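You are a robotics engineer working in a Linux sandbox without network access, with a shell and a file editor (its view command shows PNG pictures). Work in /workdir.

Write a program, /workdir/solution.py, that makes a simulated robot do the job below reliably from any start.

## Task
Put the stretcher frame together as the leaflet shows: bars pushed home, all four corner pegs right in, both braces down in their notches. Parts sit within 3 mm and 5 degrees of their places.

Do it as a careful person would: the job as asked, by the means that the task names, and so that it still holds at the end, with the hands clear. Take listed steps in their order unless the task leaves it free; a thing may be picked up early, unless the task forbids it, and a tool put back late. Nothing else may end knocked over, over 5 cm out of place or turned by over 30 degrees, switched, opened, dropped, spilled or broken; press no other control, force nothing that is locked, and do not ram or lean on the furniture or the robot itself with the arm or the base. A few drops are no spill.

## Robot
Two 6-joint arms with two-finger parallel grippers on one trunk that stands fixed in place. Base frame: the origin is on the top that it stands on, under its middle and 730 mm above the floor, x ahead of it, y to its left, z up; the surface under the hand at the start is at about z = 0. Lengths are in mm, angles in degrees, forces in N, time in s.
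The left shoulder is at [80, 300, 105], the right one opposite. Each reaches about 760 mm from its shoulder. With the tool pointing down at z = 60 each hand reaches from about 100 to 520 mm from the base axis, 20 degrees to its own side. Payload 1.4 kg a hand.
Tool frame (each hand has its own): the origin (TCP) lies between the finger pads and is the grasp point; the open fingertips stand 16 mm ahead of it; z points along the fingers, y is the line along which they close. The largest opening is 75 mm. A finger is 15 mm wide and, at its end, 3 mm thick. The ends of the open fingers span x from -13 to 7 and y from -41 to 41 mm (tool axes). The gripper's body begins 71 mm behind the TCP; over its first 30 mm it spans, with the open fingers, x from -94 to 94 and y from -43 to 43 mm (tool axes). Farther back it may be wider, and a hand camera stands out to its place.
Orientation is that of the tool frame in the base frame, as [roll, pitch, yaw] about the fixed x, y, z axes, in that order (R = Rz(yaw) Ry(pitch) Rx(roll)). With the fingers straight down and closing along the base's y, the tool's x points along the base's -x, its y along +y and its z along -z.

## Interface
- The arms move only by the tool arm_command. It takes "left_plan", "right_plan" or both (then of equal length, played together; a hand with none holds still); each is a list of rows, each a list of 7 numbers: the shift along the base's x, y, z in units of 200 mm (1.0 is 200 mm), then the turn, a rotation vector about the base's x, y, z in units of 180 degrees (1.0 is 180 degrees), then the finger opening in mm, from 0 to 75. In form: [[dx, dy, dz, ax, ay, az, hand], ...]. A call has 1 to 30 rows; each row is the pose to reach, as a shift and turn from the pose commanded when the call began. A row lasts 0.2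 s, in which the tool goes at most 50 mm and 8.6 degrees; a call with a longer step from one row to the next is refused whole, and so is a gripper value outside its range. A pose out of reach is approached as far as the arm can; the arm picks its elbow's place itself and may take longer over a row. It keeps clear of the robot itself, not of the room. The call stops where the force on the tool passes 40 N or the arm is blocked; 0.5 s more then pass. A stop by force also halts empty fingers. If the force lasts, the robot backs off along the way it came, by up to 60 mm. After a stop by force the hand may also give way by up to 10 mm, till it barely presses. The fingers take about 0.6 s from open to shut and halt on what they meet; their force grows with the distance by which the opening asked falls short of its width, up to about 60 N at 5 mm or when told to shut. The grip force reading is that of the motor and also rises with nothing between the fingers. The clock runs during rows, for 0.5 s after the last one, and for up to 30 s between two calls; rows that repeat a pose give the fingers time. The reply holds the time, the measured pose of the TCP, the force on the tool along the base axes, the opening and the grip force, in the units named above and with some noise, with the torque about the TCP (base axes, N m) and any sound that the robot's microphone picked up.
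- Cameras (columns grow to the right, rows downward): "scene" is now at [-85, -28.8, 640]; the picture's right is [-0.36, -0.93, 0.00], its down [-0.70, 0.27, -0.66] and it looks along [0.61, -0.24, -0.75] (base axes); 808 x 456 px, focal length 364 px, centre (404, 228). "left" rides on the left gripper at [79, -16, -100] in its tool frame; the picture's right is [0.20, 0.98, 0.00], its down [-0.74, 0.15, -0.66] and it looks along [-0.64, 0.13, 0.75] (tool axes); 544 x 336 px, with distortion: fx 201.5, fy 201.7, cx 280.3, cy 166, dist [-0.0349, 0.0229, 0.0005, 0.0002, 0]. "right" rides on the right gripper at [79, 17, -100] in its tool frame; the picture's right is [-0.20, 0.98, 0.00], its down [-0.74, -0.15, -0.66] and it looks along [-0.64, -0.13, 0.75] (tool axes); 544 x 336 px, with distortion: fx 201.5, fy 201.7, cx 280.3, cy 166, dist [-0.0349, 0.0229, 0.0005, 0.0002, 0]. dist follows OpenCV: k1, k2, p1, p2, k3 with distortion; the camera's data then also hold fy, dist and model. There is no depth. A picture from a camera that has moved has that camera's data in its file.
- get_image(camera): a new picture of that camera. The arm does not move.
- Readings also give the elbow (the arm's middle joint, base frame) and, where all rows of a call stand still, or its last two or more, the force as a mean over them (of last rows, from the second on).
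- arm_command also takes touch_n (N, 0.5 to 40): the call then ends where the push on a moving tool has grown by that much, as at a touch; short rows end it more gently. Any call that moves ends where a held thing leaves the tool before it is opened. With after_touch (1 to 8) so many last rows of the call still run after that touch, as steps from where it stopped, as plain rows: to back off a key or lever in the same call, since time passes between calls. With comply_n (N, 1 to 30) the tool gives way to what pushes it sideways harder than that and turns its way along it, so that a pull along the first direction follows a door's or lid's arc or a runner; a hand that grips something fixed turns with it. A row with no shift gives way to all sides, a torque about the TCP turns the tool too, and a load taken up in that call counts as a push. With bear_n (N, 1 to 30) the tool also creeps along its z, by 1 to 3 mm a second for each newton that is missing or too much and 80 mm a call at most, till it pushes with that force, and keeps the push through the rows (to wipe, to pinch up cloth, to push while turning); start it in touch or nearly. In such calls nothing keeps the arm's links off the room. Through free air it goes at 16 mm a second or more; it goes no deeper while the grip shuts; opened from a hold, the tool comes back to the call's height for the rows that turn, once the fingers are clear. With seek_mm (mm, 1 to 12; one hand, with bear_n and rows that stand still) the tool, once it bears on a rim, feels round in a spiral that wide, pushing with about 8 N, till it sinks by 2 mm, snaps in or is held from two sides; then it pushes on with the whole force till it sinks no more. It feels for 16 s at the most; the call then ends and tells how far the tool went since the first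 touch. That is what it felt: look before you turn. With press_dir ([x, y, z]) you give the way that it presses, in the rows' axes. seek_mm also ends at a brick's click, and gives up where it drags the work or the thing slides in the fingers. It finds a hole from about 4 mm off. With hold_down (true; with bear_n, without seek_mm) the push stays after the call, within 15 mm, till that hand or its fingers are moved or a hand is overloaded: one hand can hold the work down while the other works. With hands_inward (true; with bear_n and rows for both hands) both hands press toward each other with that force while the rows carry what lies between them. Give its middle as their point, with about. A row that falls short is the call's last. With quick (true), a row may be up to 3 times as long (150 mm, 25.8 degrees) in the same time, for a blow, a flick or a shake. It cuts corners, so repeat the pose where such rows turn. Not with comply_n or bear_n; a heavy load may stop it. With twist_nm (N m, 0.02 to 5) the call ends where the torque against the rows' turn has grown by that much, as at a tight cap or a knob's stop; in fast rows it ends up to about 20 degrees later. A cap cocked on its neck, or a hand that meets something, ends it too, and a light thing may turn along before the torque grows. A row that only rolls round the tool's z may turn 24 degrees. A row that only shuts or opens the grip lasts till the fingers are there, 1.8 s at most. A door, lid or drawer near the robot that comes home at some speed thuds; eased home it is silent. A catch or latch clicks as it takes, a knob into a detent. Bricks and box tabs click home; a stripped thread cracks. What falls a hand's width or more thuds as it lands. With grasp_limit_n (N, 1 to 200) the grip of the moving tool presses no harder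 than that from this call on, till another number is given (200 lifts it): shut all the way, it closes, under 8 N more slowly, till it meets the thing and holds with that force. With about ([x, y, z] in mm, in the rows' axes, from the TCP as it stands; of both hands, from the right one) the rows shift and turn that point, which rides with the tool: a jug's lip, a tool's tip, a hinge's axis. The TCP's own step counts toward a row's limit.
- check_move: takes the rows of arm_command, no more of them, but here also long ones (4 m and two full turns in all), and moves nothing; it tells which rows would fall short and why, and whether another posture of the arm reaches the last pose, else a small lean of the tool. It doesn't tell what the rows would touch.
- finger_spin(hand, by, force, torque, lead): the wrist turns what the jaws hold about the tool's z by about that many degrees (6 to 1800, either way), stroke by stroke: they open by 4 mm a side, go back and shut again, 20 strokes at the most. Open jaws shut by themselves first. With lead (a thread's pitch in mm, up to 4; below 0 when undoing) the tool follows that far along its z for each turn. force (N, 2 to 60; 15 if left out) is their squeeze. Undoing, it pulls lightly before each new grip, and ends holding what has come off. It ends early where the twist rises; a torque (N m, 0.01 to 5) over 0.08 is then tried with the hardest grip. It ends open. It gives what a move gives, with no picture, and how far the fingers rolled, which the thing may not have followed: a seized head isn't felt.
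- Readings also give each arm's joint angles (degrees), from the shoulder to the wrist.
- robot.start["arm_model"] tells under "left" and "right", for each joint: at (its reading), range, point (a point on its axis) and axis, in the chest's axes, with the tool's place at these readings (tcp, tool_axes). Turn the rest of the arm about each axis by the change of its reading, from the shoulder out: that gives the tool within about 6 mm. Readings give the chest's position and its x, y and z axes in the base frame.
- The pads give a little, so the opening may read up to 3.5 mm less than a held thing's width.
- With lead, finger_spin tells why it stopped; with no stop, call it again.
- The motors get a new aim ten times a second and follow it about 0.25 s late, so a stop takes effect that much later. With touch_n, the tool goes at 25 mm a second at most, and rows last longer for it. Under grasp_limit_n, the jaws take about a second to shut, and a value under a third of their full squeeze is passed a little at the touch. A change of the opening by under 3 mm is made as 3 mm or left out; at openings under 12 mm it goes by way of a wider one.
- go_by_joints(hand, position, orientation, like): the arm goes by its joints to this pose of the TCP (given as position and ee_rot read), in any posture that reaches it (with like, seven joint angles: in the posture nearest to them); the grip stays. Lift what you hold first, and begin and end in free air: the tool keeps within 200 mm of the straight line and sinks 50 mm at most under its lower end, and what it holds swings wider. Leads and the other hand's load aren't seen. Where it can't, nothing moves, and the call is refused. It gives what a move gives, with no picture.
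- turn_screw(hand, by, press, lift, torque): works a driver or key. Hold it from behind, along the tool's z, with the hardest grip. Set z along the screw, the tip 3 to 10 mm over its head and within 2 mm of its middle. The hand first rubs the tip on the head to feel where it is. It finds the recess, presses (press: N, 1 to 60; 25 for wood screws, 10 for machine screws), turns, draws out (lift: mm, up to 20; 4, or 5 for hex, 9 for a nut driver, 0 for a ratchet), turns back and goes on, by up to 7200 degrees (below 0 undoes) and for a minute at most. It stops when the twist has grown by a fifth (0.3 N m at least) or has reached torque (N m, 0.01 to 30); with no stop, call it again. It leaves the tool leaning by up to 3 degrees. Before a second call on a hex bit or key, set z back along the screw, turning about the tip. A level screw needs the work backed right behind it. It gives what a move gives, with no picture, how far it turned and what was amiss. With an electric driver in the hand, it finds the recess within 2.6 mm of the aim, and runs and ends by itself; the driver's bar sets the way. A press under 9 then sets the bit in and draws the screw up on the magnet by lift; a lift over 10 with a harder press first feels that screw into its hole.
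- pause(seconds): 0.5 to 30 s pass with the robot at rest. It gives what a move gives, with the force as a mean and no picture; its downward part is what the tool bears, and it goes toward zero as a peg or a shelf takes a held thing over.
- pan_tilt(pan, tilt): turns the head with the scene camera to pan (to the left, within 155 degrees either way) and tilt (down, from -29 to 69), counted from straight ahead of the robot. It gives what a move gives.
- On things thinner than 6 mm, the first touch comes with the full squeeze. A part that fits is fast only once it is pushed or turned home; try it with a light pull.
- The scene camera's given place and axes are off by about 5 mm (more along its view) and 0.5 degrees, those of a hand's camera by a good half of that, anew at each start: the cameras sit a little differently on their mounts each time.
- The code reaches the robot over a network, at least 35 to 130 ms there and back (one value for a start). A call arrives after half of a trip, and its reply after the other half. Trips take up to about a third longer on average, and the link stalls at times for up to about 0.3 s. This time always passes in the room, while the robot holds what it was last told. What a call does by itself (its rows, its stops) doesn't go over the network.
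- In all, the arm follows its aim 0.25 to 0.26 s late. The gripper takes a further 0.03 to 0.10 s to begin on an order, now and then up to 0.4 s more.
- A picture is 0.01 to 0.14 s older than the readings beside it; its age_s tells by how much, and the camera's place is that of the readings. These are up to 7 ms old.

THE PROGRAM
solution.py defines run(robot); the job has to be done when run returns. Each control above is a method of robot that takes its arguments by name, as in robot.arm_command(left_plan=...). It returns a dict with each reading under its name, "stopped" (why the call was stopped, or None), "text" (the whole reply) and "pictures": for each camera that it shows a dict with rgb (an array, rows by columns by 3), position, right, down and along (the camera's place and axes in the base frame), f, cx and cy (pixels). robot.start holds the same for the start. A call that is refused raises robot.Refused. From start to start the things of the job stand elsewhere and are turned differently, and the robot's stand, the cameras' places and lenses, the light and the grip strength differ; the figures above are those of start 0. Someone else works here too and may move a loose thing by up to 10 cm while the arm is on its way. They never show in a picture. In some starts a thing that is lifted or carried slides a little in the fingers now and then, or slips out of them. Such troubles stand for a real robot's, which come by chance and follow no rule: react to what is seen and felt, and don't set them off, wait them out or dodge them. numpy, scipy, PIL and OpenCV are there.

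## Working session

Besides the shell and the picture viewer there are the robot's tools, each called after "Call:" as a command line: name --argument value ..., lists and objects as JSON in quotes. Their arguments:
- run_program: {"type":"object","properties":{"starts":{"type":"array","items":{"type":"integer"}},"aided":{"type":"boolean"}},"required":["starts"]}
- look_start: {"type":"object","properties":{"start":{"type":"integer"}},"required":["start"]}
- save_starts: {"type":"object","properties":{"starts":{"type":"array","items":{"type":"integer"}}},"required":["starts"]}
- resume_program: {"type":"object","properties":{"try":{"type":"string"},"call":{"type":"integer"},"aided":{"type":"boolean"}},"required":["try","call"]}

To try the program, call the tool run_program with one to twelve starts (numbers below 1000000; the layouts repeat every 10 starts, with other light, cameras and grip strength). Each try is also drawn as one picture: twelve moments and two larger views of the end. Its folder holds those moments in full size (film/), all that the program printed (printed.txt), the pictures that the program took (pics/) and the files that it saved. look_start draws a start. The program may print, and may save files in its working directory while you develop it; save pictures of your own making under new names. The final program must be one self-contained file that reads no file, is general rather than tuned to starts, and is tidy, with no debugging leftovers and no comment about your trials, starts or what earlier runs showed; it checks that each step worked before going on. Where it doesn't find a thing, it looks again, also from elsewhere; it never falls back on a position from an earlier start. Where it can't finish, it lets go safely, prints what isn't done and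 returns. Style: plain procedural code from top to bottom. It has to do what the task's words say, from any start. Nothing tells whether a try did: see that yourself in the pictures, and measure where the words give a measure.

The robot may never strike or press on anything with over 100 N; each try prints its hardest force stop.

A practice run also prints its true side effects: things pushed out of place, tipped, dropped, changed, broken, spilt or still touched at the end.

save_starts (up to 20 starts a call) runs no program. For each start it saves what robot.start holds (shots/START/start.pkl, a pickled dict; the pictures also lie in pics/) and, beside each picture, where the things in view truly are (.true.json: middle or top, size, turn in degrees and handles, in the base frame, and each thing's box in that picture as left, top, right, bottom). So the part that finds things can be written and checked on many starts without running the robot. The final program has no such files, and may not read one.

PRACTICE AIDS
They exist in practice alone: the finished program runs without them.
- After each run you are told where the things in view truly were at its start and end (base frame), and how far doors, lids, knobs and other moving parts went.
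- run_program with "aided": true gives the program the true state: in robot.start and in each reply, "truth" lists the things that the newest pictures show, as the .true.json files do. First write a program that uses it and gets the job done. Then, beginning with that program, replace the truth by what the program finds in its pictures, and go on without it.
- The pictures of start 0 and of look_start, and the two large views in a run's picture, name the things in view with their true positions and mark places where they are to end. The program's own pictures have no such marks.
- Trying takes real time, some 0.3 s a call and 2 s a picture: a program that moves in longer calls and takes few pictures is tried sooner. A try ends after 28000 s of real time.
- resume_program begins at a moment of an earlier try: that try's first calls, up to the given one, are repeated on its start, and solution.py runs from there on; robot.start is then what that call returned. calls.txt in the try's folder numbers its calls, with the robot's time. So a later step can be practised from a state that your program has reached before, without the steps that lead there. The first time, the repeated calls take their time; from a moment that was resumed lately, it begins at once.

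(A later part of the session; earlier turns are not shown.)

Call:
run_program --starts '[82,83,84,86,87,89,90,91,92,93,95,98]'

```text
start 82: the program ran to its end; ended at 906 s after 537 calls; force stops 0; side effects: none; picture: runs/047_start82/film.png
truly, at the start (base frame, mm): long stretcher bar middle [254.0, -312.0, 23.0], turned 90.0 degrees; long stretcher bar middle [382.0, -686.0, 23.0], turned -179.0 degrees; short stretcher bar middle [391.0, -536.0, 23.0], turned 88.0 degrees; short stretcher bar middle [368.0, -86.0, 23.0], turned 92.0 degrees; short cross brace middle [381.0, -611.0, 18.0], turned -180.0 degrees; long cross brace middle [377.0, -11.0, 18.0], turned -180.0 degrees; corner peg middle [462.0, 75.0, 32.0], turned 90.0 degrees; corner peg middle [412.0, 75.0, 32.0], turned 90.0 degrees; corner peg middle [362.0, 74.0, 32.0], turned 90.0 degrees; corner peg middle [312.0, 74.0, 32.0], turned 90.0 degrees; work board middle [379.0, -311.0, 6.0], turned 90.0 degrees; peg holder middle [387.0, 74.0, 24.0], turned 90.0 degrees
truly, at the end (base frame, mm): long stretcher bar middle [255.0, -314.0, 23.0], turned 90.0 degrees; long stretcher bar middle [460.0, -312.0, 23.0], turned 91.0 degrees; short stretcher bar middle [359.0, -445.0, 23.0], turned 91.0 degrees; short stretcher bar middle [357.0, -181.0, 23.0], turned 91.0 degrees; short cross brace middle [358.0, -313.0, 28.0], turned -179.0 degrees; long cross brace middle [358.0, -314.0, 28.0], turned 90.0 degrees; corner peg middle [461.0, -444.0, 30.0], turned 17.0 degrees; corner peg middle [458.0, -180.0, 30.0], turned 48.0 degrees; corner peg middle [257.0, -446.0, 30.0], turned 13.0 degrees; corner peg middle [254.0, -182.0, 30.0], turned 75.0 degrees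; peg holder middle [385.0, 78.0, 24.0], turned 90.0 degrees; work board middle [379.0, -311.0, 6.0], turned 90.0 degrees; leaflet middle [45.0, -623.0, 133.0], turned 84.0 degrees
[536] The frame is together.

start 83: the program ran to its end; ended at 981 s after 606 calls; force stops 0; side effects: none; picture: runs/047_start83/film.png
truly, at the start (base frame, mm): long stretcher bar middle [250.0, -305.0, 23.0], turned 90.0 degrees; long stretcher bar middle [375.0, -680.0, 23.0], turned -179.0 degrees; short stretcher bar middle [385.0, -530.0, 23.0], turned 88.0 degrees; short stretcher bar middle [365.0, -80.0, 23.0], turned 92.0 degrees; short cross brace middle [375.0, -605.0, 18.0], turned 180.0 degrees; long cross brace middle [375.0, -5.0, 18.0], turned 180.0 degrees; corner peg middle [460.0, 80.0, 32.0], turned 90.0 degrees; corner peg middle [410.0, 80.0, 32.0], turned 90.0 degrees; corner peg middle [360.0, 80.0, 32.0], turned 90.0 degrees; corner peg middle [310.0, 80.0, 32.0], turned 90.0 degrees; work board middle [375.0, -305.0, 6.0], turned 90.0 degrees; peg holder middle [385.0, 80.0, 24.0], turned 90.0 degrees
truly, at the end (base frame, mm): long stretcher bar middle [249.0, -306.0, 23.0], turned 90.0 degrees; long stretcher bar middle [454.0, -307.0, 23.0], turned 90.0 degrees; short stretcher bar middle [351.0, -438.0, 23.0], turned 90.0 degrees; short stretcher bar middle [352.0, -174.0, 23.0], turned 90.0 degrees; short cross brace middle [351.0, -306.0, 28.0], turned 180.0 degrees; long cross brace middle [352.0, -307.0, 28.0], turned 90.0 degrees; corner peg middle [453.0, -438.0, 30.0], turned 23.0 degrees; corner peg middle [454.0, -174.0, 30.0], turned 45.0 degrees; corner peg middle [249.0, -437.0, 30.0], turned 3.0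 degrees; corner peg middle [250.0, -173.0, 30.0], turned 72.0 degrees; peg holder middle [386.0, 80.0, 24.0], turned 89.0 degrees; work board middle [375.0, -305.0, 6.0], turned 90.0 degrees; leaflet middle [65.0, -661.0, 133.0], turned 95.0 degrees
[605] The frame is together.

start 84: the program ran to its end; ended at 1020 s after 620 calls; force stops 0; side effects: none; picture: runs/047_start84/film.png
truly, at the start (base frame, mm): long stretcher bar middle [250.0, -305.0, 23.0], turned 90.0 degrees; long stretcher bar middle [375.0, -680.0, 23.0], turned -179.0 degrees; short stretcher bar middle [385.0, -530.0, 23.0], turned 88.0 degrees; short stretcher bar middle [365.0, -80.0, 23.0], turned 92.0 degrees; short cross brace middle [375.0, -605.0, 18.0], turned 180.0 degrees; long cross brace middle [375.0, -5.0, 18.0], turned 180.0 degrees; corner peg middle [460.0, 80.0, 32.0], turned 90.0 degrees; corner peg middle [410.0, 80.0, 32.0], turned 90.0 degrees; corner peg middle [360.0, 80.0, 32.0], turned 90.0 degrees; corner peg middle [310.0, 80.0, 32.0], turned 90.0 degrees; work board middle [375.0, -305.0, 6.0], turned 90.0 degrees; peg holder middle [385.0, 80.0, 24.0], turned 90.0 degrees
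truly, at the end (base frame, mm): long stretcher bar middle [250.0, -309.0, 23.0], turned 90.0 degrees; long stretcher bar middle [455.0, -309.0, 23.0], turned 90.0 degrees; short stretcher bar middle [352.0, -441.0, 23.0], turned 90.0 degrees; short stretcher bar middle [352.0, -176.0, 23.0], turned 90.0 degrees; short cross brace middle [352.0, -309.0, 28.0], turned -180.0 degrees; long cross brace middle [352.0, -310.0, 28.0], turned 90.0 degrees; corner peg middle [454.0, -440.0, 30.0], turned 20.0 degrees; corner peg middle [454.0, -177.0, 30.0], turned 53.0 degrees; corner peg middle [250.0, -441.0, 30.0], turned 3.0 degrees; corner peg middle [250.0, -177.0, 30.0], turned 69.0 degrees; peg holder middle [386.0, 80.0, 24.0], turned 89.0 degrees; work board middle [375.0, -305.0, 6.0], turned 90.0 degrees; leaflet middle [23.0, -642.0, 133.0], turned 96.0 degrees
[25] Trouble: the right arm stopped: what it held has slipped out
[36] found S0 [370.6 -76.6   2.2] -> [366.1 -76.3   2.5] 12.0 [180.8 180. ]
[110] Trouble: the short bar isn't where it was
[121] found S1 [ 392.1 -528.    -1.7] -> [ 437.1 -493.7   -5.3] 12.0 [-178.2  153.4]
[531] Trouble: the right arm stopped: what it held has slipped out
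[542] found lb [379.3  -1.3   0.5] -> [377.8  -0.7  -0.5] 12.0 [169.  169.4]
[619] The frame is together.

start 86: the program ran to its end; ended at 1060 s after 634 calls; force stops 0; side effects: none; picture: runs/047_start86/film.png
truly, at the start (base frame, mm): long stretcher bar middle [249.0, -296.0, 23.0], turned 91.0 degrees; long stretcher bar middle [380.0, -669.0, 23.0], turned -178.0 degrees; short stretcher bar middle [387.0, -519.0, 23.0], turned 89.0 degrees; short stretcher bar middle [360.0, -69.0, 23.0], turned 93.0 degrees; short cross brace middle [379.0, -594.0, 18.0], turned -179.0 degrees; long cross brace middle [369.0, 6.0, 18.0], turned -179.0 degrees; corner peg middle [452.0, 93.0, 32.0], turned 91.0 degrees; corner peg middle [402.0, 92.0, 32.0], turned 91.0 degrees; corner peg middle [352.0, 91.0, 32.0], turned 91.0 degrees; corner peg middle [302.0, 90.0, 32.0], turned 91.0 degrees; work board middle [374.0, -294.0, 6.0], turned 91.0 degrees; peg holder middle [377.0, 91.0, 24.0], turned 91.0 degrees
truly, at the end (base frame, mm): long stretcher bar middle [247.0, -296.0, 23.0], turned 91.0 degrees; long stretcher bar middle [452.0, -293.0, 23.0], turned 91.0 degrees; short stretcher bar middle [351.0, -426.0, 23.0], turned 91.0 degrees; short stretcher bar middle [348.0, -162.0, 23.0], turned 91.0 degrees; short cross brace middle [349.0, -295.0, 28.0], turned -179.0 degrees; long cross brace middle [350.0, -295.0, 28.0], turned 91.0 degrees; corner peg middle [453.0, -425.0, 30.0], turned 23.0 degrees; corner peg middle [450.0, -161.0, 30.0], turned 48.0 degrees; corner peg middle [249.0, -427.0, 30.0], turned 8.0 degrees; corner peg middle [246.0, -163.0, 30.0], turned 75.0 degrees; peg holder middle [381.0, 93.0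, 24.0], turned 90.0 degrees; work board middle [374.0, -294.0, 6.0], turned 91.0 degrees; leaflet middle [39.0, -645.0, 133.0], turned 84.0 degrees
[633] The frame is together.

start 87: the program ran to its end; ended at 975 s after 602 calls; force stops 0; side effects: none; picture: runs/047_start87/film.png
truly, at the start (base frame, mm): long stretcher bar middle [247.0, -304.0, 23.0], turned 90.0 degrees; long stretcher bar middle [372.0, -679.0, 23.0], turned -179.0 degrees; short stretcher bar middle [382.0, -529.0, 23.0], turned 88.0 degrees; short stretcher bar middle [363.0, -79.0, 23.0], turned 92.0 degrees; short cross brace middle [372.0, -604.0, 18.0], turned 180.0 degrees; long cross brace middle [373.0, -4.0, 18.0], turned 180.0 degrees; corner peg middle [458.0, 80.0, 32.0], turned 90.0 degrees; corner peg middle [408.0, 81.0, 32.0], turned 90.0 degrees; corner peg middle [358.0, 81.0, 32.0], turned 90.0 degrees; corner peg middle [308.0, 81.0, 32.0], turned 90.0 degrees; leaflet middle [29.0, -624.0, 133.0], turned 78.0 degrees; peg holder middle [383.0, 81.0, 24.0], turned 90.0 degrees; work board middle [372.0, -304.0, 6.0], turned 90.0 degrees
truly, at the end (base frame, mm): long stretcher bar middle [246.0, -304.0, 23.0], turned 90.0 degrees; long stretcher bar middle [450.0, -302.0, 23.0], turned 90.0 degrees; short stretcher bar middle [349.0, -435.0, 23.0], turned 91.0 degrees; short stretcher bar middle [347.0, -171.0, 23.0], turned 90.0 degrees; short cross brace middle [348.0, -304.0, 28.0], turned -180.0 degrees; long cross brace middle [348.0, -304.0, 28.0], turned 90.0 degrees; corner peg middle [451.0, -434.0, 30.0], turned 27.0 degrees; corner peg middle [449.0, -170.0, 30.0], turned 59.0 degrees; corner peg middle [247.0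, -436.0, 30.0], turned 3.0 degrees; corner peg middle [245.0, -172.0, 30.0], turned 74.0 degrees; peg holder middle [386.0, 81.0, 24.0], turned 87.0 degrees; work board middle [372.0, -304.0, 6.0], turned 90.0 degrees; leaflet middle [29.0, -624.0, 133.0], turned 78.0 degrees
[601] The frame is together.

start 89: the program ran to its end; ended at 1010 s after 614 calls; force stops 0; side effects: none; picture: runs/047_start89/film.png
truly, at the start (base frame, mm): long stretcher bar middle [250.0, -305.0, 23.0], turned 90.0 degrees; long stretcher bar middle [375.0, -680.0, 23.0], turned -179.0 degrees; short stretcher bar middle [385.0, -530.0, 23.0], turned 88.0 degrees; short stretcher bar middle [365.0, -80.0, 23.0], turned 92.0 degrees; short cross brace middle [375.0, -605.0, 18.0], turned 180.0 degrees; long cross brace middle [375.0, -5.0, 18.0], turned 180.0 degrees; corner peg middle [460.0, 80.0, 32.0], turned 90.0 degrees; corner peg middle [410.0, 80.0, 32.0], turned 90.0 degrees; corner peg middle [360.0, 80.0, 32.0], turned 90.0 degrees; corner peg middle [310.0, 80.0, 32.0], turned 90.0 degrees; leaflet middle [45.0, -662.0, 133.0], turned 88.0 degrees; peg holder middle [385.0, 80.0, 24.0], turned 90.0 degrees; work board middle [375.0, -305.0, 6.0], turned 90.0 degrees
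truly, at the end (base frame, mm): long stretcher bar middle [248.0, -306.0, 23.0], turned 90.0 degrees; long stretcher bar middle [453.0, -306.0, 23.0], turned 90.0 degrees; short stretcher bar middle [350.0, -438.0, 23.0], turned 90.0 degrees; short stretcher bar middle [350.0, -174.0, 23.0], turned 90.0 degrees; short cross brace middle [350.0, -306.0, 28.0], turned -180.0 degrees; long cross brace middle [350.0, -307.0, 28.0], turned 90.0 degrees; corner peg middle [453.0, -438.0, 30.0], turned 24.0 degrees; corner peg middle [452.0, -173.0, 30.0], turned 57.0 degrees; corner peg middle [248.0, -438.0, 30.0], turned 3.0 degrees; corner peg middle [248.0, -174.0, 30.0], turned 66.0 degrees; peg holder middle [386.0, 81.0, 24.0], turned 89.0 degrees; work board middle [375.0, -305.0, 6.0], turned 90.0 degrees; leaflet middle [45.0, -662.0, 133.0], turned 88.0 degrees
[613] The frame is together.

start 90: the program ran to its end; ended at 941 s after 572 calls; force stops 0; side effects: none; picture: runs/047_start90/film.png
truly, at the start (base frame, mm): long stretcher bar middle [250.0, -305.0, 23.0], turned 90.0 degrees; long stretcher bar middle [375.0, -680.0, 23.0], turned -179.0 degrees; short stretcher bar middle [385.0, -530.0, 23.0], turned 88.0 degrees; short stretcher bar middle [365.0, -80.0, 23.0], turned 92.0 degrees; short cross brace middle [375.0, -605.0, 18.0], turned 180.0 degrees; long cross brace middle [375.0, -5.0, 18.0], turned 180.0 degrees; corner peg middle [460.0, 80.0, 32.0], turned 90.0 degrees; corner peg middle [410.0, 80.0, 32.0], turned 90.0 degrees; corner peg middle [360.0, 80.0, 32.0], turned 90.0 degrees; corner peg middle [310.0, 80.0, 32.0], turned 90.0 degrees; leaflet middle [17.0, -629.0, 133.0], turned 89.0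 degrees; peg holder middle [385.0, 80.0, 24.0], turned 90.0 degrees; work board middle [375.0, -305.0, 6.0], turned 90.0 degrees
truly, at the end (base frame, mm): long stretcher bar middle [249.0, -309.0, 23.0], turned 90.0 degrees; long stretcher bar middle [453.0, -308.0, 23.0], turned 90.0 degrees; short stretcher bar middle [351.0, -441.0, 23.0], turned 90.0 degrees; short stretcher bar middle [351.0, -176.0, 23.0], turned 90.0 degrees; short cross brace middle [351.0, -309.0, 28.0], turned 180.0 degrees; long cross brace middle [351.0, -309.0, 28.0], turned 90.0 degrees; corner peg middle [453.0, -440.0, 30.0], turned 27.0 degrees; corner peg middle [453.0, -176.0, 30.0], turned 63.0 degrees; corner peg middle [249.0, -441.0, 30.0], turned 7.0 degrees; corner peg middle [249.0, -176.0, 30.0], turned 75.0 degrees; peg holder middle [385.0, 81.0, 24.0], turned 89.0 degrees; work board middle [375.0, -305.0, 6.0], turned 90.0 degrees; leaflet middle [17.0, -629.0, 133.0], turned 89.0 degrees
[148] Trouble: the right arm stopped: what it held has slipped out
[159] found B [ 423.4 -568.5  155. ] -> [ 393.1 -612.2  144.1] 24.0 [-222.  -136.4 -177.4 -126.6   13.2   67.9   72.4   69.9]
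[571] The frame is together.

start 91: the program ran to its end; ended at 1233 s after 752 calls; force stops 0; side effects: none; picture: runs/047_start91/film.png
truly, at the start (base frame, mm): long stretcher bar middle [251.0, -314.0, 23.0], turned 89.0 degrees; long stretcher bar middle [369.0, -691.0, 23.0], turned 180.0 degrees; short stretcher bar middle [382.0, -542.0, 23.0], turned 87.0 degrees; short stretcher bar middle [371.0, -91.0, 23.0], turned 91.0 degrees; short cross brace middle [371.0, -616.0, 18.0], turned 179.0 degrees; long cross brace middle [382.0, -16.0, 18.0], turned 179.0 degrees; corner peg middle [469.0, 67.0, 32.0], turned 89.0 degrees; corner peg middle [419.0, 68.0, 32.0], turned 89.0 degrees; corner peg middle [369.0, 69.0, 32.0], turned 89.0 degrees; corner peg middle [319.0, 70.0, 32.0], turned 89.0 degrees; work board middle [376.0, -316.0, 6.0], turned 89.0 degrees; peg holder middle [394.0, 68.0, 24.0], turned 89.0 degrees
truly, at the end (base frame, mm): long stretcher bar middle [251.0, -314.0, 23.0], turned 89.0 degrees; long stretcher bar middle [456.0, -318.0, 23.0], turned 89.0 degrees; short stretcher bar middle [350.0, -448.0, 23.0], turned 89.0 degrees; short stretcher bar middle [356.0, -184.0, 23.0], turned 89.0 degrees; short cross brace middle [353.0, -317.0, 28.0], turned 179.0 degrees; long cross brace middle [353.0, -317.0, 28.0], turned 89.0 degrees; corner peg middle [453.0, -450.0, 30.0], turned 17.0 degrees; corner peg middle [458.0, -186.0, 30.0], turned 44.0 degrees; corner peg middle [248.0, -446.0, 30.0], turned 1.0 degrees; corner peg middle [254.0, -182.0, 30.0], turned 74.0 degrees; peg holder middle [398.0, 71.0, 24.0], turned 89.0 degrees; work board middle [376.0, -316.0, 6.0], turned 89.0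 degrees; leaflet middle [24.0, -613.0, 133.0], turned 89.0 degrees
[751] The frame is together.

start 92: the program ran to its end; ended at 1230 s after 755 calls; force stops 0; side effects: none; picture: runs/047_start92/film.png
truly, at the start (base frame, mm): long stretcher bar middle [254.0, -312.0, 23.0], turned 90.0 degrees; long stretcher bar middle [382.0, -686.0, 23.0], turned -179.0 degrees; short stretcher bar middle [391.0, -536.0, 23.0], turned 88.0 degrees; short stretcher bar middle [368.0, -86.0, 23.0], turned 92.0 degrees; short cross brace middle [381.0, -611.0, 18.0], turned -180.0 degrees; long cross brace middle [377.0, -11.0, 18.0], turned -180.0 degrees; corner peg middle [462.0, 75.0, 32.0], turned 90.0 degrees; corner peg middle [412.0, 75.0, 32.0], turned 90.0 degrees; corner peg middle [362.0, 74.0, 32.0], turned 90.0 degrees; corner peg middle [312.0, 74.0, 32.0], turned 90.0 degrees; work board middle [379.0, -311.0, 6.0], turned 90.0 degrees; peg holder middle [387.0, 74.0, 24.0], turned 90.0 degrees
truly, at the end (base frame, mm): long stretcher bar middle [252.0, -313.0, 23.0], turned 91.0 degrees; long stretcher bar middle [457.0, -311.0, 23.0], turned 91.0 degrees; short stretcher bar middle [356.0, -444.0, 23.0], turned 91.0 degrees; short stretcher bar middle [353.0, -180.0, 23.0], turned 91.0 degrees; short cross brace middle [355.0, -312.0, 28.0], turned -179.0 degrees; long cross brace middle [355.0, -312.0, 28.0], turned 91.0 degrees; corner peg middle [459.0, -443.0, 30.0], turned 28.0 degrees; corner peg middle [455.0, -179.0, 30.0], turned 57.0 degrees; corner peg middle [254.0, -445.0, 30.0], turned 4.0 degrees; corner peg middle [251.0, -181.0, 30.0], turned 64.0 degrees; peg holder middle [387.0, 74.0, 24.0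], turned 91.0 degrees; work board middle [379.0, -311.0, 6.0], turned 90.0 degrees; leaflet middle [45.0, -623.0, 133.0], turned 84.0 degrees
[92] Trouble: the long bar isn't where it was
[103] found A [ 253.7 -311.2  -89.7] -> [ 254.4 -311.2  -89.9] 12.0 [84.5 80.3 85.3 81.  84.6 85.9 86.5 80.1]
[260] Trouble: the hand doesn't get to where it should
[505] Trouble: the hand doesn't get to where it should
[754] The frame is together.

start 93: the program ran to its end; ended at 1201 s after 715 calls; force stops 0; side effects: none; picture: runs/047_start93/film.png
truly, at the start (base frame, mm): long stretcher bar middle [250.0, -305.0, 23.0], turned 90.0 degrees; long stretcher bar middle [375.0, -680.0, 23.0], turned -179.0 degrees; short stretcher bar middle [385.0, -530.0, 23.0], turned 88.0 degrees; short stretcher bar middle [365.0, -80.0, 23.0], turned 92.0 degrees; short cross brace middle [375.0, -605.0, 18.0], turned 180.0 degrees; long cross brace middle [375.0, -5.0, 18.0], turned 180.0 degrees; corner peg middle [460.0, 80.0, 32.0], turned 90.0 degrees; corner peg middle [410.0, 80.0, 32.0], turned 90.0 degrees; corner peg middle [360.0, 80.0, 32.0], turned 90.0 degrees; corner peg middle [310.0, 80.0, 32.0], turned 90.0 degrees; work board middle [375.0, -305.0, 6.0], turned 90.0 degrees; peg holder middle [385.0, 80.0, 24.0], turned 90.0 degrees
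truly, at the end (base frame, mm): long stretcher bar middle [249.0, -307.0, 23.0], turned 90.0 degrees; long stretcher bar middle [454.0, -307.0, 23.0], turned 90.0 degrees; short stretcher bar middle [351.0, -439.0, 23.0], turned 90.0 degrees; short stretcher bar middle [351.0, -175.0, 23.0], turned 90.0 degrees; short cross brace middle [351.0, -308.0, 28.0], turned 180.0 degrees; long cross brace middle [351.0, -308.0, 28.0], turned 90.0 degrees; corner peg middle [453.0, -439.0, 30.0], turned 18.0 degrees; corner peg middle [453.0, -175.0, 30.0], turned 60.0 degrees; corner peg middle [249.0, -439.0, 30.0], turned 0.0 degrees; corner peg middle [249.0, -175.0, 30.0], turned 67.0 degrees; peg holder middle [387.0, 82.0, 24.0], turned 91.0 degrees; work board middle [375.0, -305.0, 6.0], turned 90.0 degrees; leaflet middle [65.0, -661.0, 133.0], turned 95.0 degrees
[16] Trouble: the short bar isn't where it was
[27] found S0 [355.3 -78.1   2. ] -> [ 396.  -115.3    2.3] 12.0 [-88.1 187.2 188.2 188.2 188.2]
[155] Trouble: the long bar isn't where it was
[166] found A [ 237.2 -368.7  -91. ] -> [ 240.9 -303.4  -89.9] 12.0 [-88.2 -61.9 -81.1 -51.7  99.4  98.7  99.   98.5]
[714] The frame is together.

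start 95: the program ran to its end; ended at 1162 s after 700 calls; force stops 0; side effects: none; picture: runs/047_start95/film.png
truly, at the start (base frame, mm): long stretcher bar middle [306.0, -292.0, 23.0], turned 90.0 degrees; long stretcher bar middle [433.0, -666.0, 23.0], turned -179.0 degrees; short stretcher bar middle [442.0, -516.0, 23.0], turned 88.0 degrees; short stretcher bar middle [419.0, -66.0, 23.0], turned 92.0 degrees; short cross brace middle [433.0, -591.0, 18.0], turned -180.0 degrees; long cross brace middle [428.0, 9.0, 18.0], turned -180.0 degrees; corner peg middle [513.0, 94.0, 32.0], turned 90.0 degrees; corner peg middle [463.0, 94.0, 32.0], turned 90.0 degrees; corner peg middle [413.0, 93.0, 32.0], turned 90.0 degrees; corner peg middle [363.0, 93.0, 32.0], turned 90.0 degrees; leaflet middle [83.0, -636.0, 133.0], turned 101.0 degrees; peg holder middle [438.0, 94.0, 24.0], turned 90.0 degrees; work board middle [431.0, -291.0, 6.0], turned 90.0 degrees
truly, at the end (base frame, mm): long stretcher bar middle [273.0, -291.0, 23.0], turned 90.0 degrees; long stretcher bar middle [478.0, -291.0, 23.0], turned 90.0 degrees; short stretcher bar middle [375.0, -423.0, 23.0], turned 90.0 degrees; short stretcher bar middle [376.0, -158.0, 23.0], turned 90.0 degrees; short cross brace middle [376.0, -291.0, 28.0], turned -180.0 degrees; long cross brace middle [376.0, -292.0, 28.0], turned 90.0 degrees; corner peg middle [478.0, -423.0, 30.0], turned 18.0 degrees; corner peg middle [477.0, -159.0, 30.0], turned 71.0 degrees; corner peg middle [273.0, -423.0, 30.0], turned 15.0 degrees; corner peg middle [273.0, -159.0, 30.0], turned 75.0 degrees; peg holder middle [441.0, 93.0, 24.0], turned 90.0 degrees; leaflet middle [83.0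, -636.0, 133.0], turned 101.0 degrees; work board middle [431.0, -291.0, 6.0], turned 90.0 degrees
[699] The frame is together.

start 98: the program ran to its end; ended at 1096 s after 673 calls; force stops 0; side effects: none; picture: runs/047_start98/film.png
truly, at the start (base frame, mm): long stretcher bar middle [296.0, -297.0, 23.0], turned 90.0 degrees; long stretcher bar middle [424.0, -671.0, 23.0], turned -179.0 degrees; short stretcher bar middle [433.0, -521.0, 23.0], turned 88.0 degrees; short stretcher bar middle [410.0, -71.0, 23.0], turned 92.0 degrees; short cross brace middle [424.0, -596.0, 18.0], turned -180.0 degrees; long cross brace middle [419.0, 4.0, 18.0], turned -180.0 degrees; corner peg middle [503.0, 89.0, 32.0], turned 90.0 degrees; corner peg middle [453.0, 89.0, 32.0], turned 90.0 degrees; corner peg middle [403.0, 89.0, 32.0], turned 90.0 degrees; corner peg middle [353.0, 88.0, 32.0], turned 90.0 degrees; leaflet middle [65.0, -634.0, 133.0], turned 94.0 degrees; peg holder middle [428.0, 89.0, 24.0], turned 90.0 degrees; work board middle [421.0, -296.0, 6.0], turned 90.0 degrees
truly, at the end (base frame, mm): long stretcher bar middle [272.0, -297.0, 23.0], turned 90.0 degrees; long stretcher bar middle [476.0, -297.0, 23.0], turned 90.0 degrees; short stretcher bar middle [374.0, -428.0, 23.0], turned 90.0 degrees; short stretcher bar middle [374.0, -164.0, 23.0], turned 90.0 degrees; short cross brace middle [374.0, -297.0, 28.0], turned 180.0 degrees; long cross brace middle [374.0, -297.0, 28.0], turned 90.0 degrees; corner peg middle [476.0, -429.0, 30.0], turned 32.0 degrees; corner peg middle [476.0, -164.0, 30.0], turned 65.0 degrees; corner peg middle [272.0, -429.0, 30.0], turned 13.0 degrees; corner peg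 middle [272.0, -164.0, 30.0], turned 71.0 degrees; peg holder middle [430.0, 89.0, 24.0], turned 91.0 degrees; leaflet middle [65.0, -634.0, 133.0], turned 94.0 degrees; work board middle [421.0, -296.0, 6.0], turned 90.0 degrees
[672] The frame is together.
```

```bash
cd /workdir && cp -r src bak/src_1550_ok12 && awk '{n=$1; gsub(/[^0-9]/,"",n); if (n+0>=118 && n+0<=170) print}' runs/047_start93/looks.txt | cut -c1-200; echo; awk '{n=$1; gsub(/[^0-9]/,"",n); if ((n+0>=75 && n+0<=93)||(n+0>=240&&n+0<=262)||(n+0>=485&&n+0<=507)) print}' runs/047_start92/looks.txt | cut -c1-200
```

```text
  [120] look [ 0.6 -0.8 -0.2 -0.  -0.1  0. ] bd:27/1.0 B:70/1.0 A:254/1.0 S0:121/1.0 lb:118/1.0 S1:168/1.0 sb:85/1.0 h:14/0.9
  [122] look [ 0.6 -0.2  1.1 -0.1  0.1 -0.2] bd:31/1.0 B:123/1.0 A:148/1.0 S0:173/1.0 S1:157/1.0 sb:148/1.0
[122] frame A [ 240.3 -303.8  -90. ] S0 [1.04, 4.09, 0.58]
  [124] look [-0.3 -0.1 -0.6 -0.   0.3  0.1] bd:66/1.0 A:77/1.0 S0:296/1.0 lb:104/1.0
  [126] look [-0.7 -0.5  0.1 -0.3  0.1  0. ] bd:56/1.0 A:71/1.0 S0:364/1.0 lb:97/1.0
  [128] look [ 0.  -0.2 -0.1  0.  -0.1 -0.1] bd:52/1.0 A:54/1.0 S0:389/1.0 lb:98/1.0
  [130] look [ 0.1  0.3 -0.2  0.  -0.   0. ] bd:46/1.0 A:35/0.9 S0:399/1.0 lb:79/1.0
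  [135] look [-0.1 -0.5 -0.2 -0.1 -0.   0. ] bd:27/1.0 B:69/1.0 A:216/1.0 S0:121/1.0 lb:113/1.0 S1:168/1.0 sb:83/1.0
  [137] look [ 0.1  0.   0.4 -0.  -0.1 -0. ] bd:32/1.0 B:122/1.0 A:148/1.0 S0:178/1.0 S1:158/0.9 sb:147/1.0
[137] frame A [ 240.2 -303.8  -90. ] S0 [1.52, 2.0, -0.21]
  [139] look [-0.   0.2  0.7  0.  -0.   0. ] A:76/0.6 S0:101/1.0 lb:174/1.0 S1:60/1.0 h:27/1.0
  [141] look [ 0.1  0.4 -0.1 -0.1 -0.   0.1] A:97/0.5 S0:100/1.0 lb:155/1.0 S1:47/1.0 h:16/1.0
  [141] look [ 0.1  0.4 -0.1 -0.1 -0.   0. ] A:97/0.5 S0:100/1.0 lb:155/1.0 S1:47/1.0 h:16/1.0
  [141] look [-0.   0.4 -0.1 -0.1 -0.1  0. ] A:99/0.7 S0:99/1.0 lb:155/1.0 S1:47/1.0 h:16/1.0
  [143] look [-0.1  0.3 -0.1 -0.  -0.1 -0.1] A:95/0.6 S0:103/1.0 lb:145/1.0 S1:46/1.0
  [143] look [-0.2  0.3 -0.1 -0.  -0.1 -0.1] A:94/0.5 S0:103/1.0 lb:145/1.0 S1:46/1.0
  [143] look [-0.1  0.2 -0.  -0.  -0.1 -0.1] A:93/0.7 S0:104/1.0 lb:145/1.0 S1:47/1.0
  [150] look [-0.7  0.2 -0.7  0.   0.  -0.1] A:81/0.4 S0:113/1.0 lb:137/1.0 S1:45/1.0
  [150] look [-0.7  0.2 -0.7  0.   0.  -0.1] A:82/0.4 S0:113/1.0 lb:137/1.0 S1:45/1.0
  [150] look [-0.5  0.1 -0.7  0.   0.1 -0. ] A:51/0.4 S0:113/1.0 lb:137/1.0 S1:45/1.0
  [150] look [-0.6  0.1 -0.6  0.   0.1 -0. ] S0:113/1.0 lb:137/1.0 S1:45/1.0
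  [155] look [ 0.7 -0.  -0.1 -0.   0.1 -0. ] bd:35/1.0 B:110/1.0 A:208/0.3 S0:222/0.9 lb:36/1.0 S1:163/1.0 sb:139/1.0
  [155] look [ 0.7 -0.  -0.1 -0.   0.1 -0. ] bd:35/1.0 B:110/1.0 A:207/0.3 S0:222/0.9 lb:36/1.0 S1:163/1.0 sb:139/1.0
  [155] look [ 0.8  0.1 -0.  -0.   0.1 -0.1] bd:35/1.0 B:110/1.0 A:206/0.3 S0:222/0.9 lb:36/1.0 S1:163/1.0 sb:139/1.0
  [155] look [ 0.4 -0.2 -0.4 -0.  -0.1 -0. ] bd:35/1.0 B:110/1.0 A:206/0.3 S0:222/0.9 lb:36/1.0 S1:165/1.0 sb:138/1.0
[155] Trouble: the long bar isn't where it was
[166] found A [ 237.2 -368.7  -91. ] -> [ 240.9 -303.4  -89.9] 12.0 [-88.2 -61.9 -81.1 -51.7  99.4  98.7  99.   98.5]
  [168] look [-0.2  0.2  0.3 -0.1 -0.  -0. ] bd:79/1.0 S0:132/0.8 lb:124/1.0 h:30/0.9 p3:16/1.0
  [170] look [-0.4 -1.   0.1 -0.   0.1  0. ] A:75/1.0 S0:115/1.0 lb:180/1.0 S1:123/1.0 sb:24/1.0 h:52/1.0 p0:18/1.0 p1:27/1.0

  [75] look [-0.   0.3  0.5 -0.  -0.1  0. ] A:85/0.6 S0:105/1.0 lb:171/1.0 S1:62/0.9 h:25/1.0
  [75] look [ 0.   0.3  0.5 -0.  -0.   0. ] A:84/0.6 S0:105/1.0 lb:171/1.0 S1:62/0.9 h:25/1.0
  [78] look [ 0.8 -0.2 -0.1  0.1 -0.2 -0. ] A:93/0.5 S0:100/1.0 lb:145/1.0 S1:50/1.0
  [78] look [ 0.7 -0.2 -0.1  0.1 -0.2 -0. ] A:93/0.3 S0:100/1.0 lb:145/1.0 S1:50/1.0
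  [78] look [ 0.6 -0.1 -0.1  0.1 -0.3 -0.1] A:98/0.6 S0:100/1.0 lb:144/1.0 S1:50/1.0
  [78] look [ 0.7 -0.2  0.1  0.1 -0.1 -0. ] S0:100/1.0 lb:146/1.0 S1:50/1.0
  [80] look [-0.5 -0.2 -0.3 -0.1  0.1  0. ] A:97/0.5 S0:103/1.0 lb:138/1.0 S1:47/1.0
  [80] look [-0.5 -0.3 -0.3 -0.1  0.1  0. ] A:97/0.5 S0:104/1.0 lb:138/1.0 S1:47/1.0
  [80] look [-0.6 -0.2 -0.3 -0.1  0.   0. ] A:97/0.6 S0:105/1.0 lb:138/1.0 S1:47/1.0
  [80] look [-0.6 -0.2 -0.2 -0.1  0.1  0. ] S0:103/1.0 lb:138/1.0 S1:47/1.0
  [87] look [-0.1  0.1 -0.4 -0.   0.   0.1] A:79/0.6 S0:106/1.0 lb:129/1.0 S1:45/1.0
  [87] look [-0.1  0.1 -0.4 -0.   0.   0.1] A:79/0.6 S0:106/1.0 lb:129/1.0 S1:45/1.0
  [87] look [-0.5  0.1 -0.4  0.  -0.   0. ] A:79/0.4 S0:107/1.0 lb:131/1.0 S1:45/1.0
  [87] look [-0.5  0.1 -0.3  0.   0.   0.1] A:79/0.4 S0:107/1.0 lb:131/1.0 S1:45/1.0
  [92] look [-0.3 -1.   0.3  0.1 -0.   0. ] bd:29/1.0 B:70/1.0 S0:190/0.8 lb:112/1.0 S1:168/1.0 sb:87/1.0
[92] Trouble: the long bar isn't where it was
  [244] look [-0.1  0.2 -0.8 -0.  -0.1  0. ] B:530/1.0 S1:95/1.0
  [251] look [-0.5 -0.4  0.1 -0.   0.   0.1] B:529/1.0 S1:87/1.0
  [254] look [ 0.1  0.   0.7 -0.  -0.2  0.1] B:505/1.0 S1:90/1.0
  [260] look [-0.1 -0.4 -0.4 -0.1  0.1 -0.1] B:513/1.0 S1:78/1.0
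[260] Trouble: the hand doesn't get to where it should
  [486] look [-0.4  0.2  0.4 -0.1 -0.  -0. ] bd:66/1.0 lb:52/1.0 h:111/1.0 p1:29/1.0
  [493] look [-0.2  0.3  0.8 -0.1 -0.  -0.1] bd:63/1.0 lb:80/0.8 h:114/1.0 p1:33/0.9
  [499] look [-0.2  0.2 -0.1 -0.2  0.  -0. ] bd:65/1.0 lb:56/1.0 h:114/1.0 p1:33/1.0
  [505] look [ 0.5 -0.1  0.1 -0.1  0.   0.1] bd:63/1.0 lb:91/0.7 h:111/1.0 p1:34/0.9
[505] Trouble: the hand doesn't get to where it should
```

```bash
cd /workdir && grep -v " look " runs/047_start91/looks.txt | cut -c1-180
```

```text
[14] STEP a short bar isn't home
[79] frame A [ 251.7 -316.6  -91. ] S0 [-0.12, 3.76, -0.14]
[94] frame A [ 251.7 -316.8  -91. ] S0 [-0.05, 3.67, 0.02]
[118] frame A [ 251.7 -316.8  -91. ] S0 [0.09, 2.99, -0.23]
[133] frame A [ 251.7 -316.4  -91. ] S0 [0.7, 0.87, 0.3]
[133] STEP a short bar isn't home
[197] frame A [ 251.7 -316.2  -91.1] S0 [0.52, 0.6, 0.36] S1 [-0.16, -2.96, -0.19]
[236] frame A [ 251.6 -316.9  -91. ] S0 [0.58, 0.66, 0.37] S1 [0.2, -0.53, 0.71]
[251] frame A [ 251.6 -316.9  -91. ] S0 [0.46, 0.59, 0.36] S1 [0.2, -2.55, -0.49]
[280] frame A [ 251.6 -316.9  -91. ] S0 [0.5, 0.53, 0.33] S1 [0.06, -2.4, -0.46]
[280] STEP the second long bar isn't home
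[280] second [375.2 -79.4 -88.9] wide [ 505.9 -242.5]
[332] second [ 2.3 40.1 -0.1] wide [3.5 0.3]
[348] frame A [ 251.6 -316.8  -91. ] S0 [0.24, 0.5, 0.35] S1 [0.2, -2.42, -0.42] B [2.4, 0.27, 0.01]
[348] second [2.4 0.3 0. ] wide [3.5 0.8]
[348] STEP a corner peg isn't in
[352] frame A [ 251.6 -317.   -91. ] S0 [0.45, 0.8, 0.3] S1 [0.12, -2.37, -0.47] B [2.38, 0.35, -0.02]
[352] gaps [0.3 3.7 1.5 0.8] [ 0.5 -0.   0.1  0.2] 2.4
[370] frame A [ 251.6 -317.9  -91. ] S0 [0.38, -0.86, -0.72] S1 [0.09, -1.95, -0.46] B [2.07, 0.35, -0.03]
[370] gaps [ 0.4 -0.1  1.1  0.7] [0.4 0.1 0.1 0.2] 2.1
[370] peg tilt 15 48
[391] hover [0.5 0.2 2.8]
[396] peg 16.1(4) 11.2(2) 6.6(2) 1.9(3) 0.1(3)
[400] proud 0.4 33.0
[400] STEP a corner peg isn't in
[404] frame A [ 251.5 -316.9  -91. ] S0 [0.79, -1.3, -1.06] S1 [-0.03, -3.13, -0.44] B [3.37, 0.72, -0.18]
[404] gaps [0.6 0.2 2.4 0.6] [ 0.8  0.4 -0.   0.3] 3.4
[427] frame A [ 251.6 -316.6  -90.9] S0 [0.5, -0.95, -0.69] S1 [1.25, -1.23, -0.6] B [2.08, 1.25, -0.07]
[427] gaps [ 0.3 -0.1  0.2  0.2] [ 0.5  0.9  1.3 -0.2] 2.1
[450] frame A [ 251.6 -316.4  -91. ] S0 [-0.05, -0.9, -0.65] S1 [-0.14, -1.35, -0.48] B [2.18, -0.11, -0.11]
[450] gaps [0.2 0.1 0.5 0. ] [-0.   0.2 -0.1 -0.2] 2.2
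[450] peg tilt 15 48
[484] hover [0.1 0.5 2.9]
[489] peg 15.1(3) 10.0(3) 5.3(2) 1.0(2) -0.7(2)
[493] proud 0.3 33.0
[493] STEP a corner peg isn't in
[497] frame A [ 251.3 -316.   -91. ] S0 [0.13, -0.81, -0.61] S1 [-0.14, -1.38, -0.42] B [2.02, 0.28, -0.01]
[497] gaps [0.3 0.1 0.6 0.1] [ 0.1  0.2 -0.1  0.4] 2.0
[497] peg tilt 18 48
[538] hover [0.3 0.3 2. ]
[542] peg 13.4(3) 8.1(2) 1.6(1) -0.9(0)
[546] proud -0.3 33.0
[546] STEP a corner peg isn't in
[550] frame A [ 251.1 -316.   -91. ] S0 [0.49, -1.22, -0.98] S1 [-0.38, -1.73, -0.77] B [3.14, 0.3, -0.07]
[550] gaps [ 0.5  0.2  0.4 -0. ] [ 0.5 -0.  -0.4  0.5] 3.1
[576] frame A [ 251.3 -316.   -91. ] S0 [0.2, -0.63, -0.34] S1 [0.26, -0.56, -0.19] B [1.22, 0.29, -0.08]
[576] gaps [-0.  -0.   0.2 -0.3] [ 0.2  0.3  0.3 -0.2] 1.2
[576] peg tilt 27 48
[618] hover [0.3 0.  3.6]
[622] peg 15.8(4) 9.6(1) 4.2(1) -0.4(1)
[626] proud 0.1 26.0
[626] STEP the short brace isn't down
[630] frame A [ 251.2 -315.7  -91.2] S0 [0.33, -0.14, -0.07] S1 [-0.29, -0.45, -0.09] B [0.27, 0.27, -0.24]
[630] gaps [-0.   0.   0.3  0.3] [ 0.3  0.5 -0.3  0. ] 0.3
[656] short brace [ 0.9  0.2 -0.6  0.9 -0.1  1.8] frame moved [ 0.5 -1.  -0. ]
[663] frame A [ 251.5 -317.4  -91.1] S0 [0.23, 1.32, -0.19] S1 [-0.2, -0.05, -0.0] B [0.06, 0.66, -0.11] sb [1.69, 0.22, -0.15]
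[663] front [ 1.7  0.5 -1.1  1.7  0.  -1.1] lap 1.67
[665] frame A [ 251.2 -317.4  -91.1] S0 [0.58, 1.06, -0.03] S1 [0.06, 0.1, -0.01] B [0.14, 1.3, -0.22] sb [1.26, -0.01, -0.17]
[665] side [ 0.9  0.3  0.1  0.9 -0.2 -0.4] lap 0.94
[665] STEP the long brace isn't down
[669] frame A [ 251.4 -317.5  -91.1] S0 [0.3, 1.18, -0.12] S1 [-0.17, -0.17, -0.0] B [0.2, 0.88, -0.15] sb [0.84, -0.09, -0.14]
[669] gaps [ 1.4  1.2  0.2 -0. ] [ 0.3  0.9 -0.2  0.7] 0.2
[684] frame A [ 251.4 -317.9  -91.1] S0 [0.47, 0.29, -0.12] S1 [-0.42, 0.06, 0.05] B [-0.03, 0.75, -0.08] sb [0.94, 0.15, -0.12]
[684] gaps [ 0.5  0.   0.  -0.1] [ 0.5  0.5 -0.4  1. ] -0.0
[696] lap 1.06 aside 5.1 hand -31
[727] frame A [ 251.6 -318.3  -91.2] S0 [-0.9, 0.35, -0.23] S1 [-0.24, 0.09, 0.02] B [-0.01, 0.46, -0.12] sb [-0.27, 0.26, -0.05] lb [-8.82, -0.31, 0.03]
[727] front [-8.5  0.5  0.5 -8.6  0.   8.9] lap 0.29
[748] frame A [ 251.6 -318.6  -91.2] S0 [-0.59, 0.25, -0.18] S1 [-0.9, 0.05, 0.01] B [0.02, 0.49, -0.1] sb [-0.99, -0.21, 0.03] lb [0.61, 0.09, 0.05]
[748] front [ 0.4  0.6 -0.2  0.4  1.1 -0.3] lap -0.25
[750] frame A [ 251.2 -318.7  -91.1] S0 [0.29, 0.21, -0.08] S1 [-0.64, 0.24, -0.03] B [0.16, 1.19, -0.24] sb [-0.09, -0.28, -0.02] lb [0.64, 0.36, 0.02]
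[750] side [ 0.4  0.  -0.1  0.4  1.  -0.2] lap 0.08
[751] The frame is together.
```

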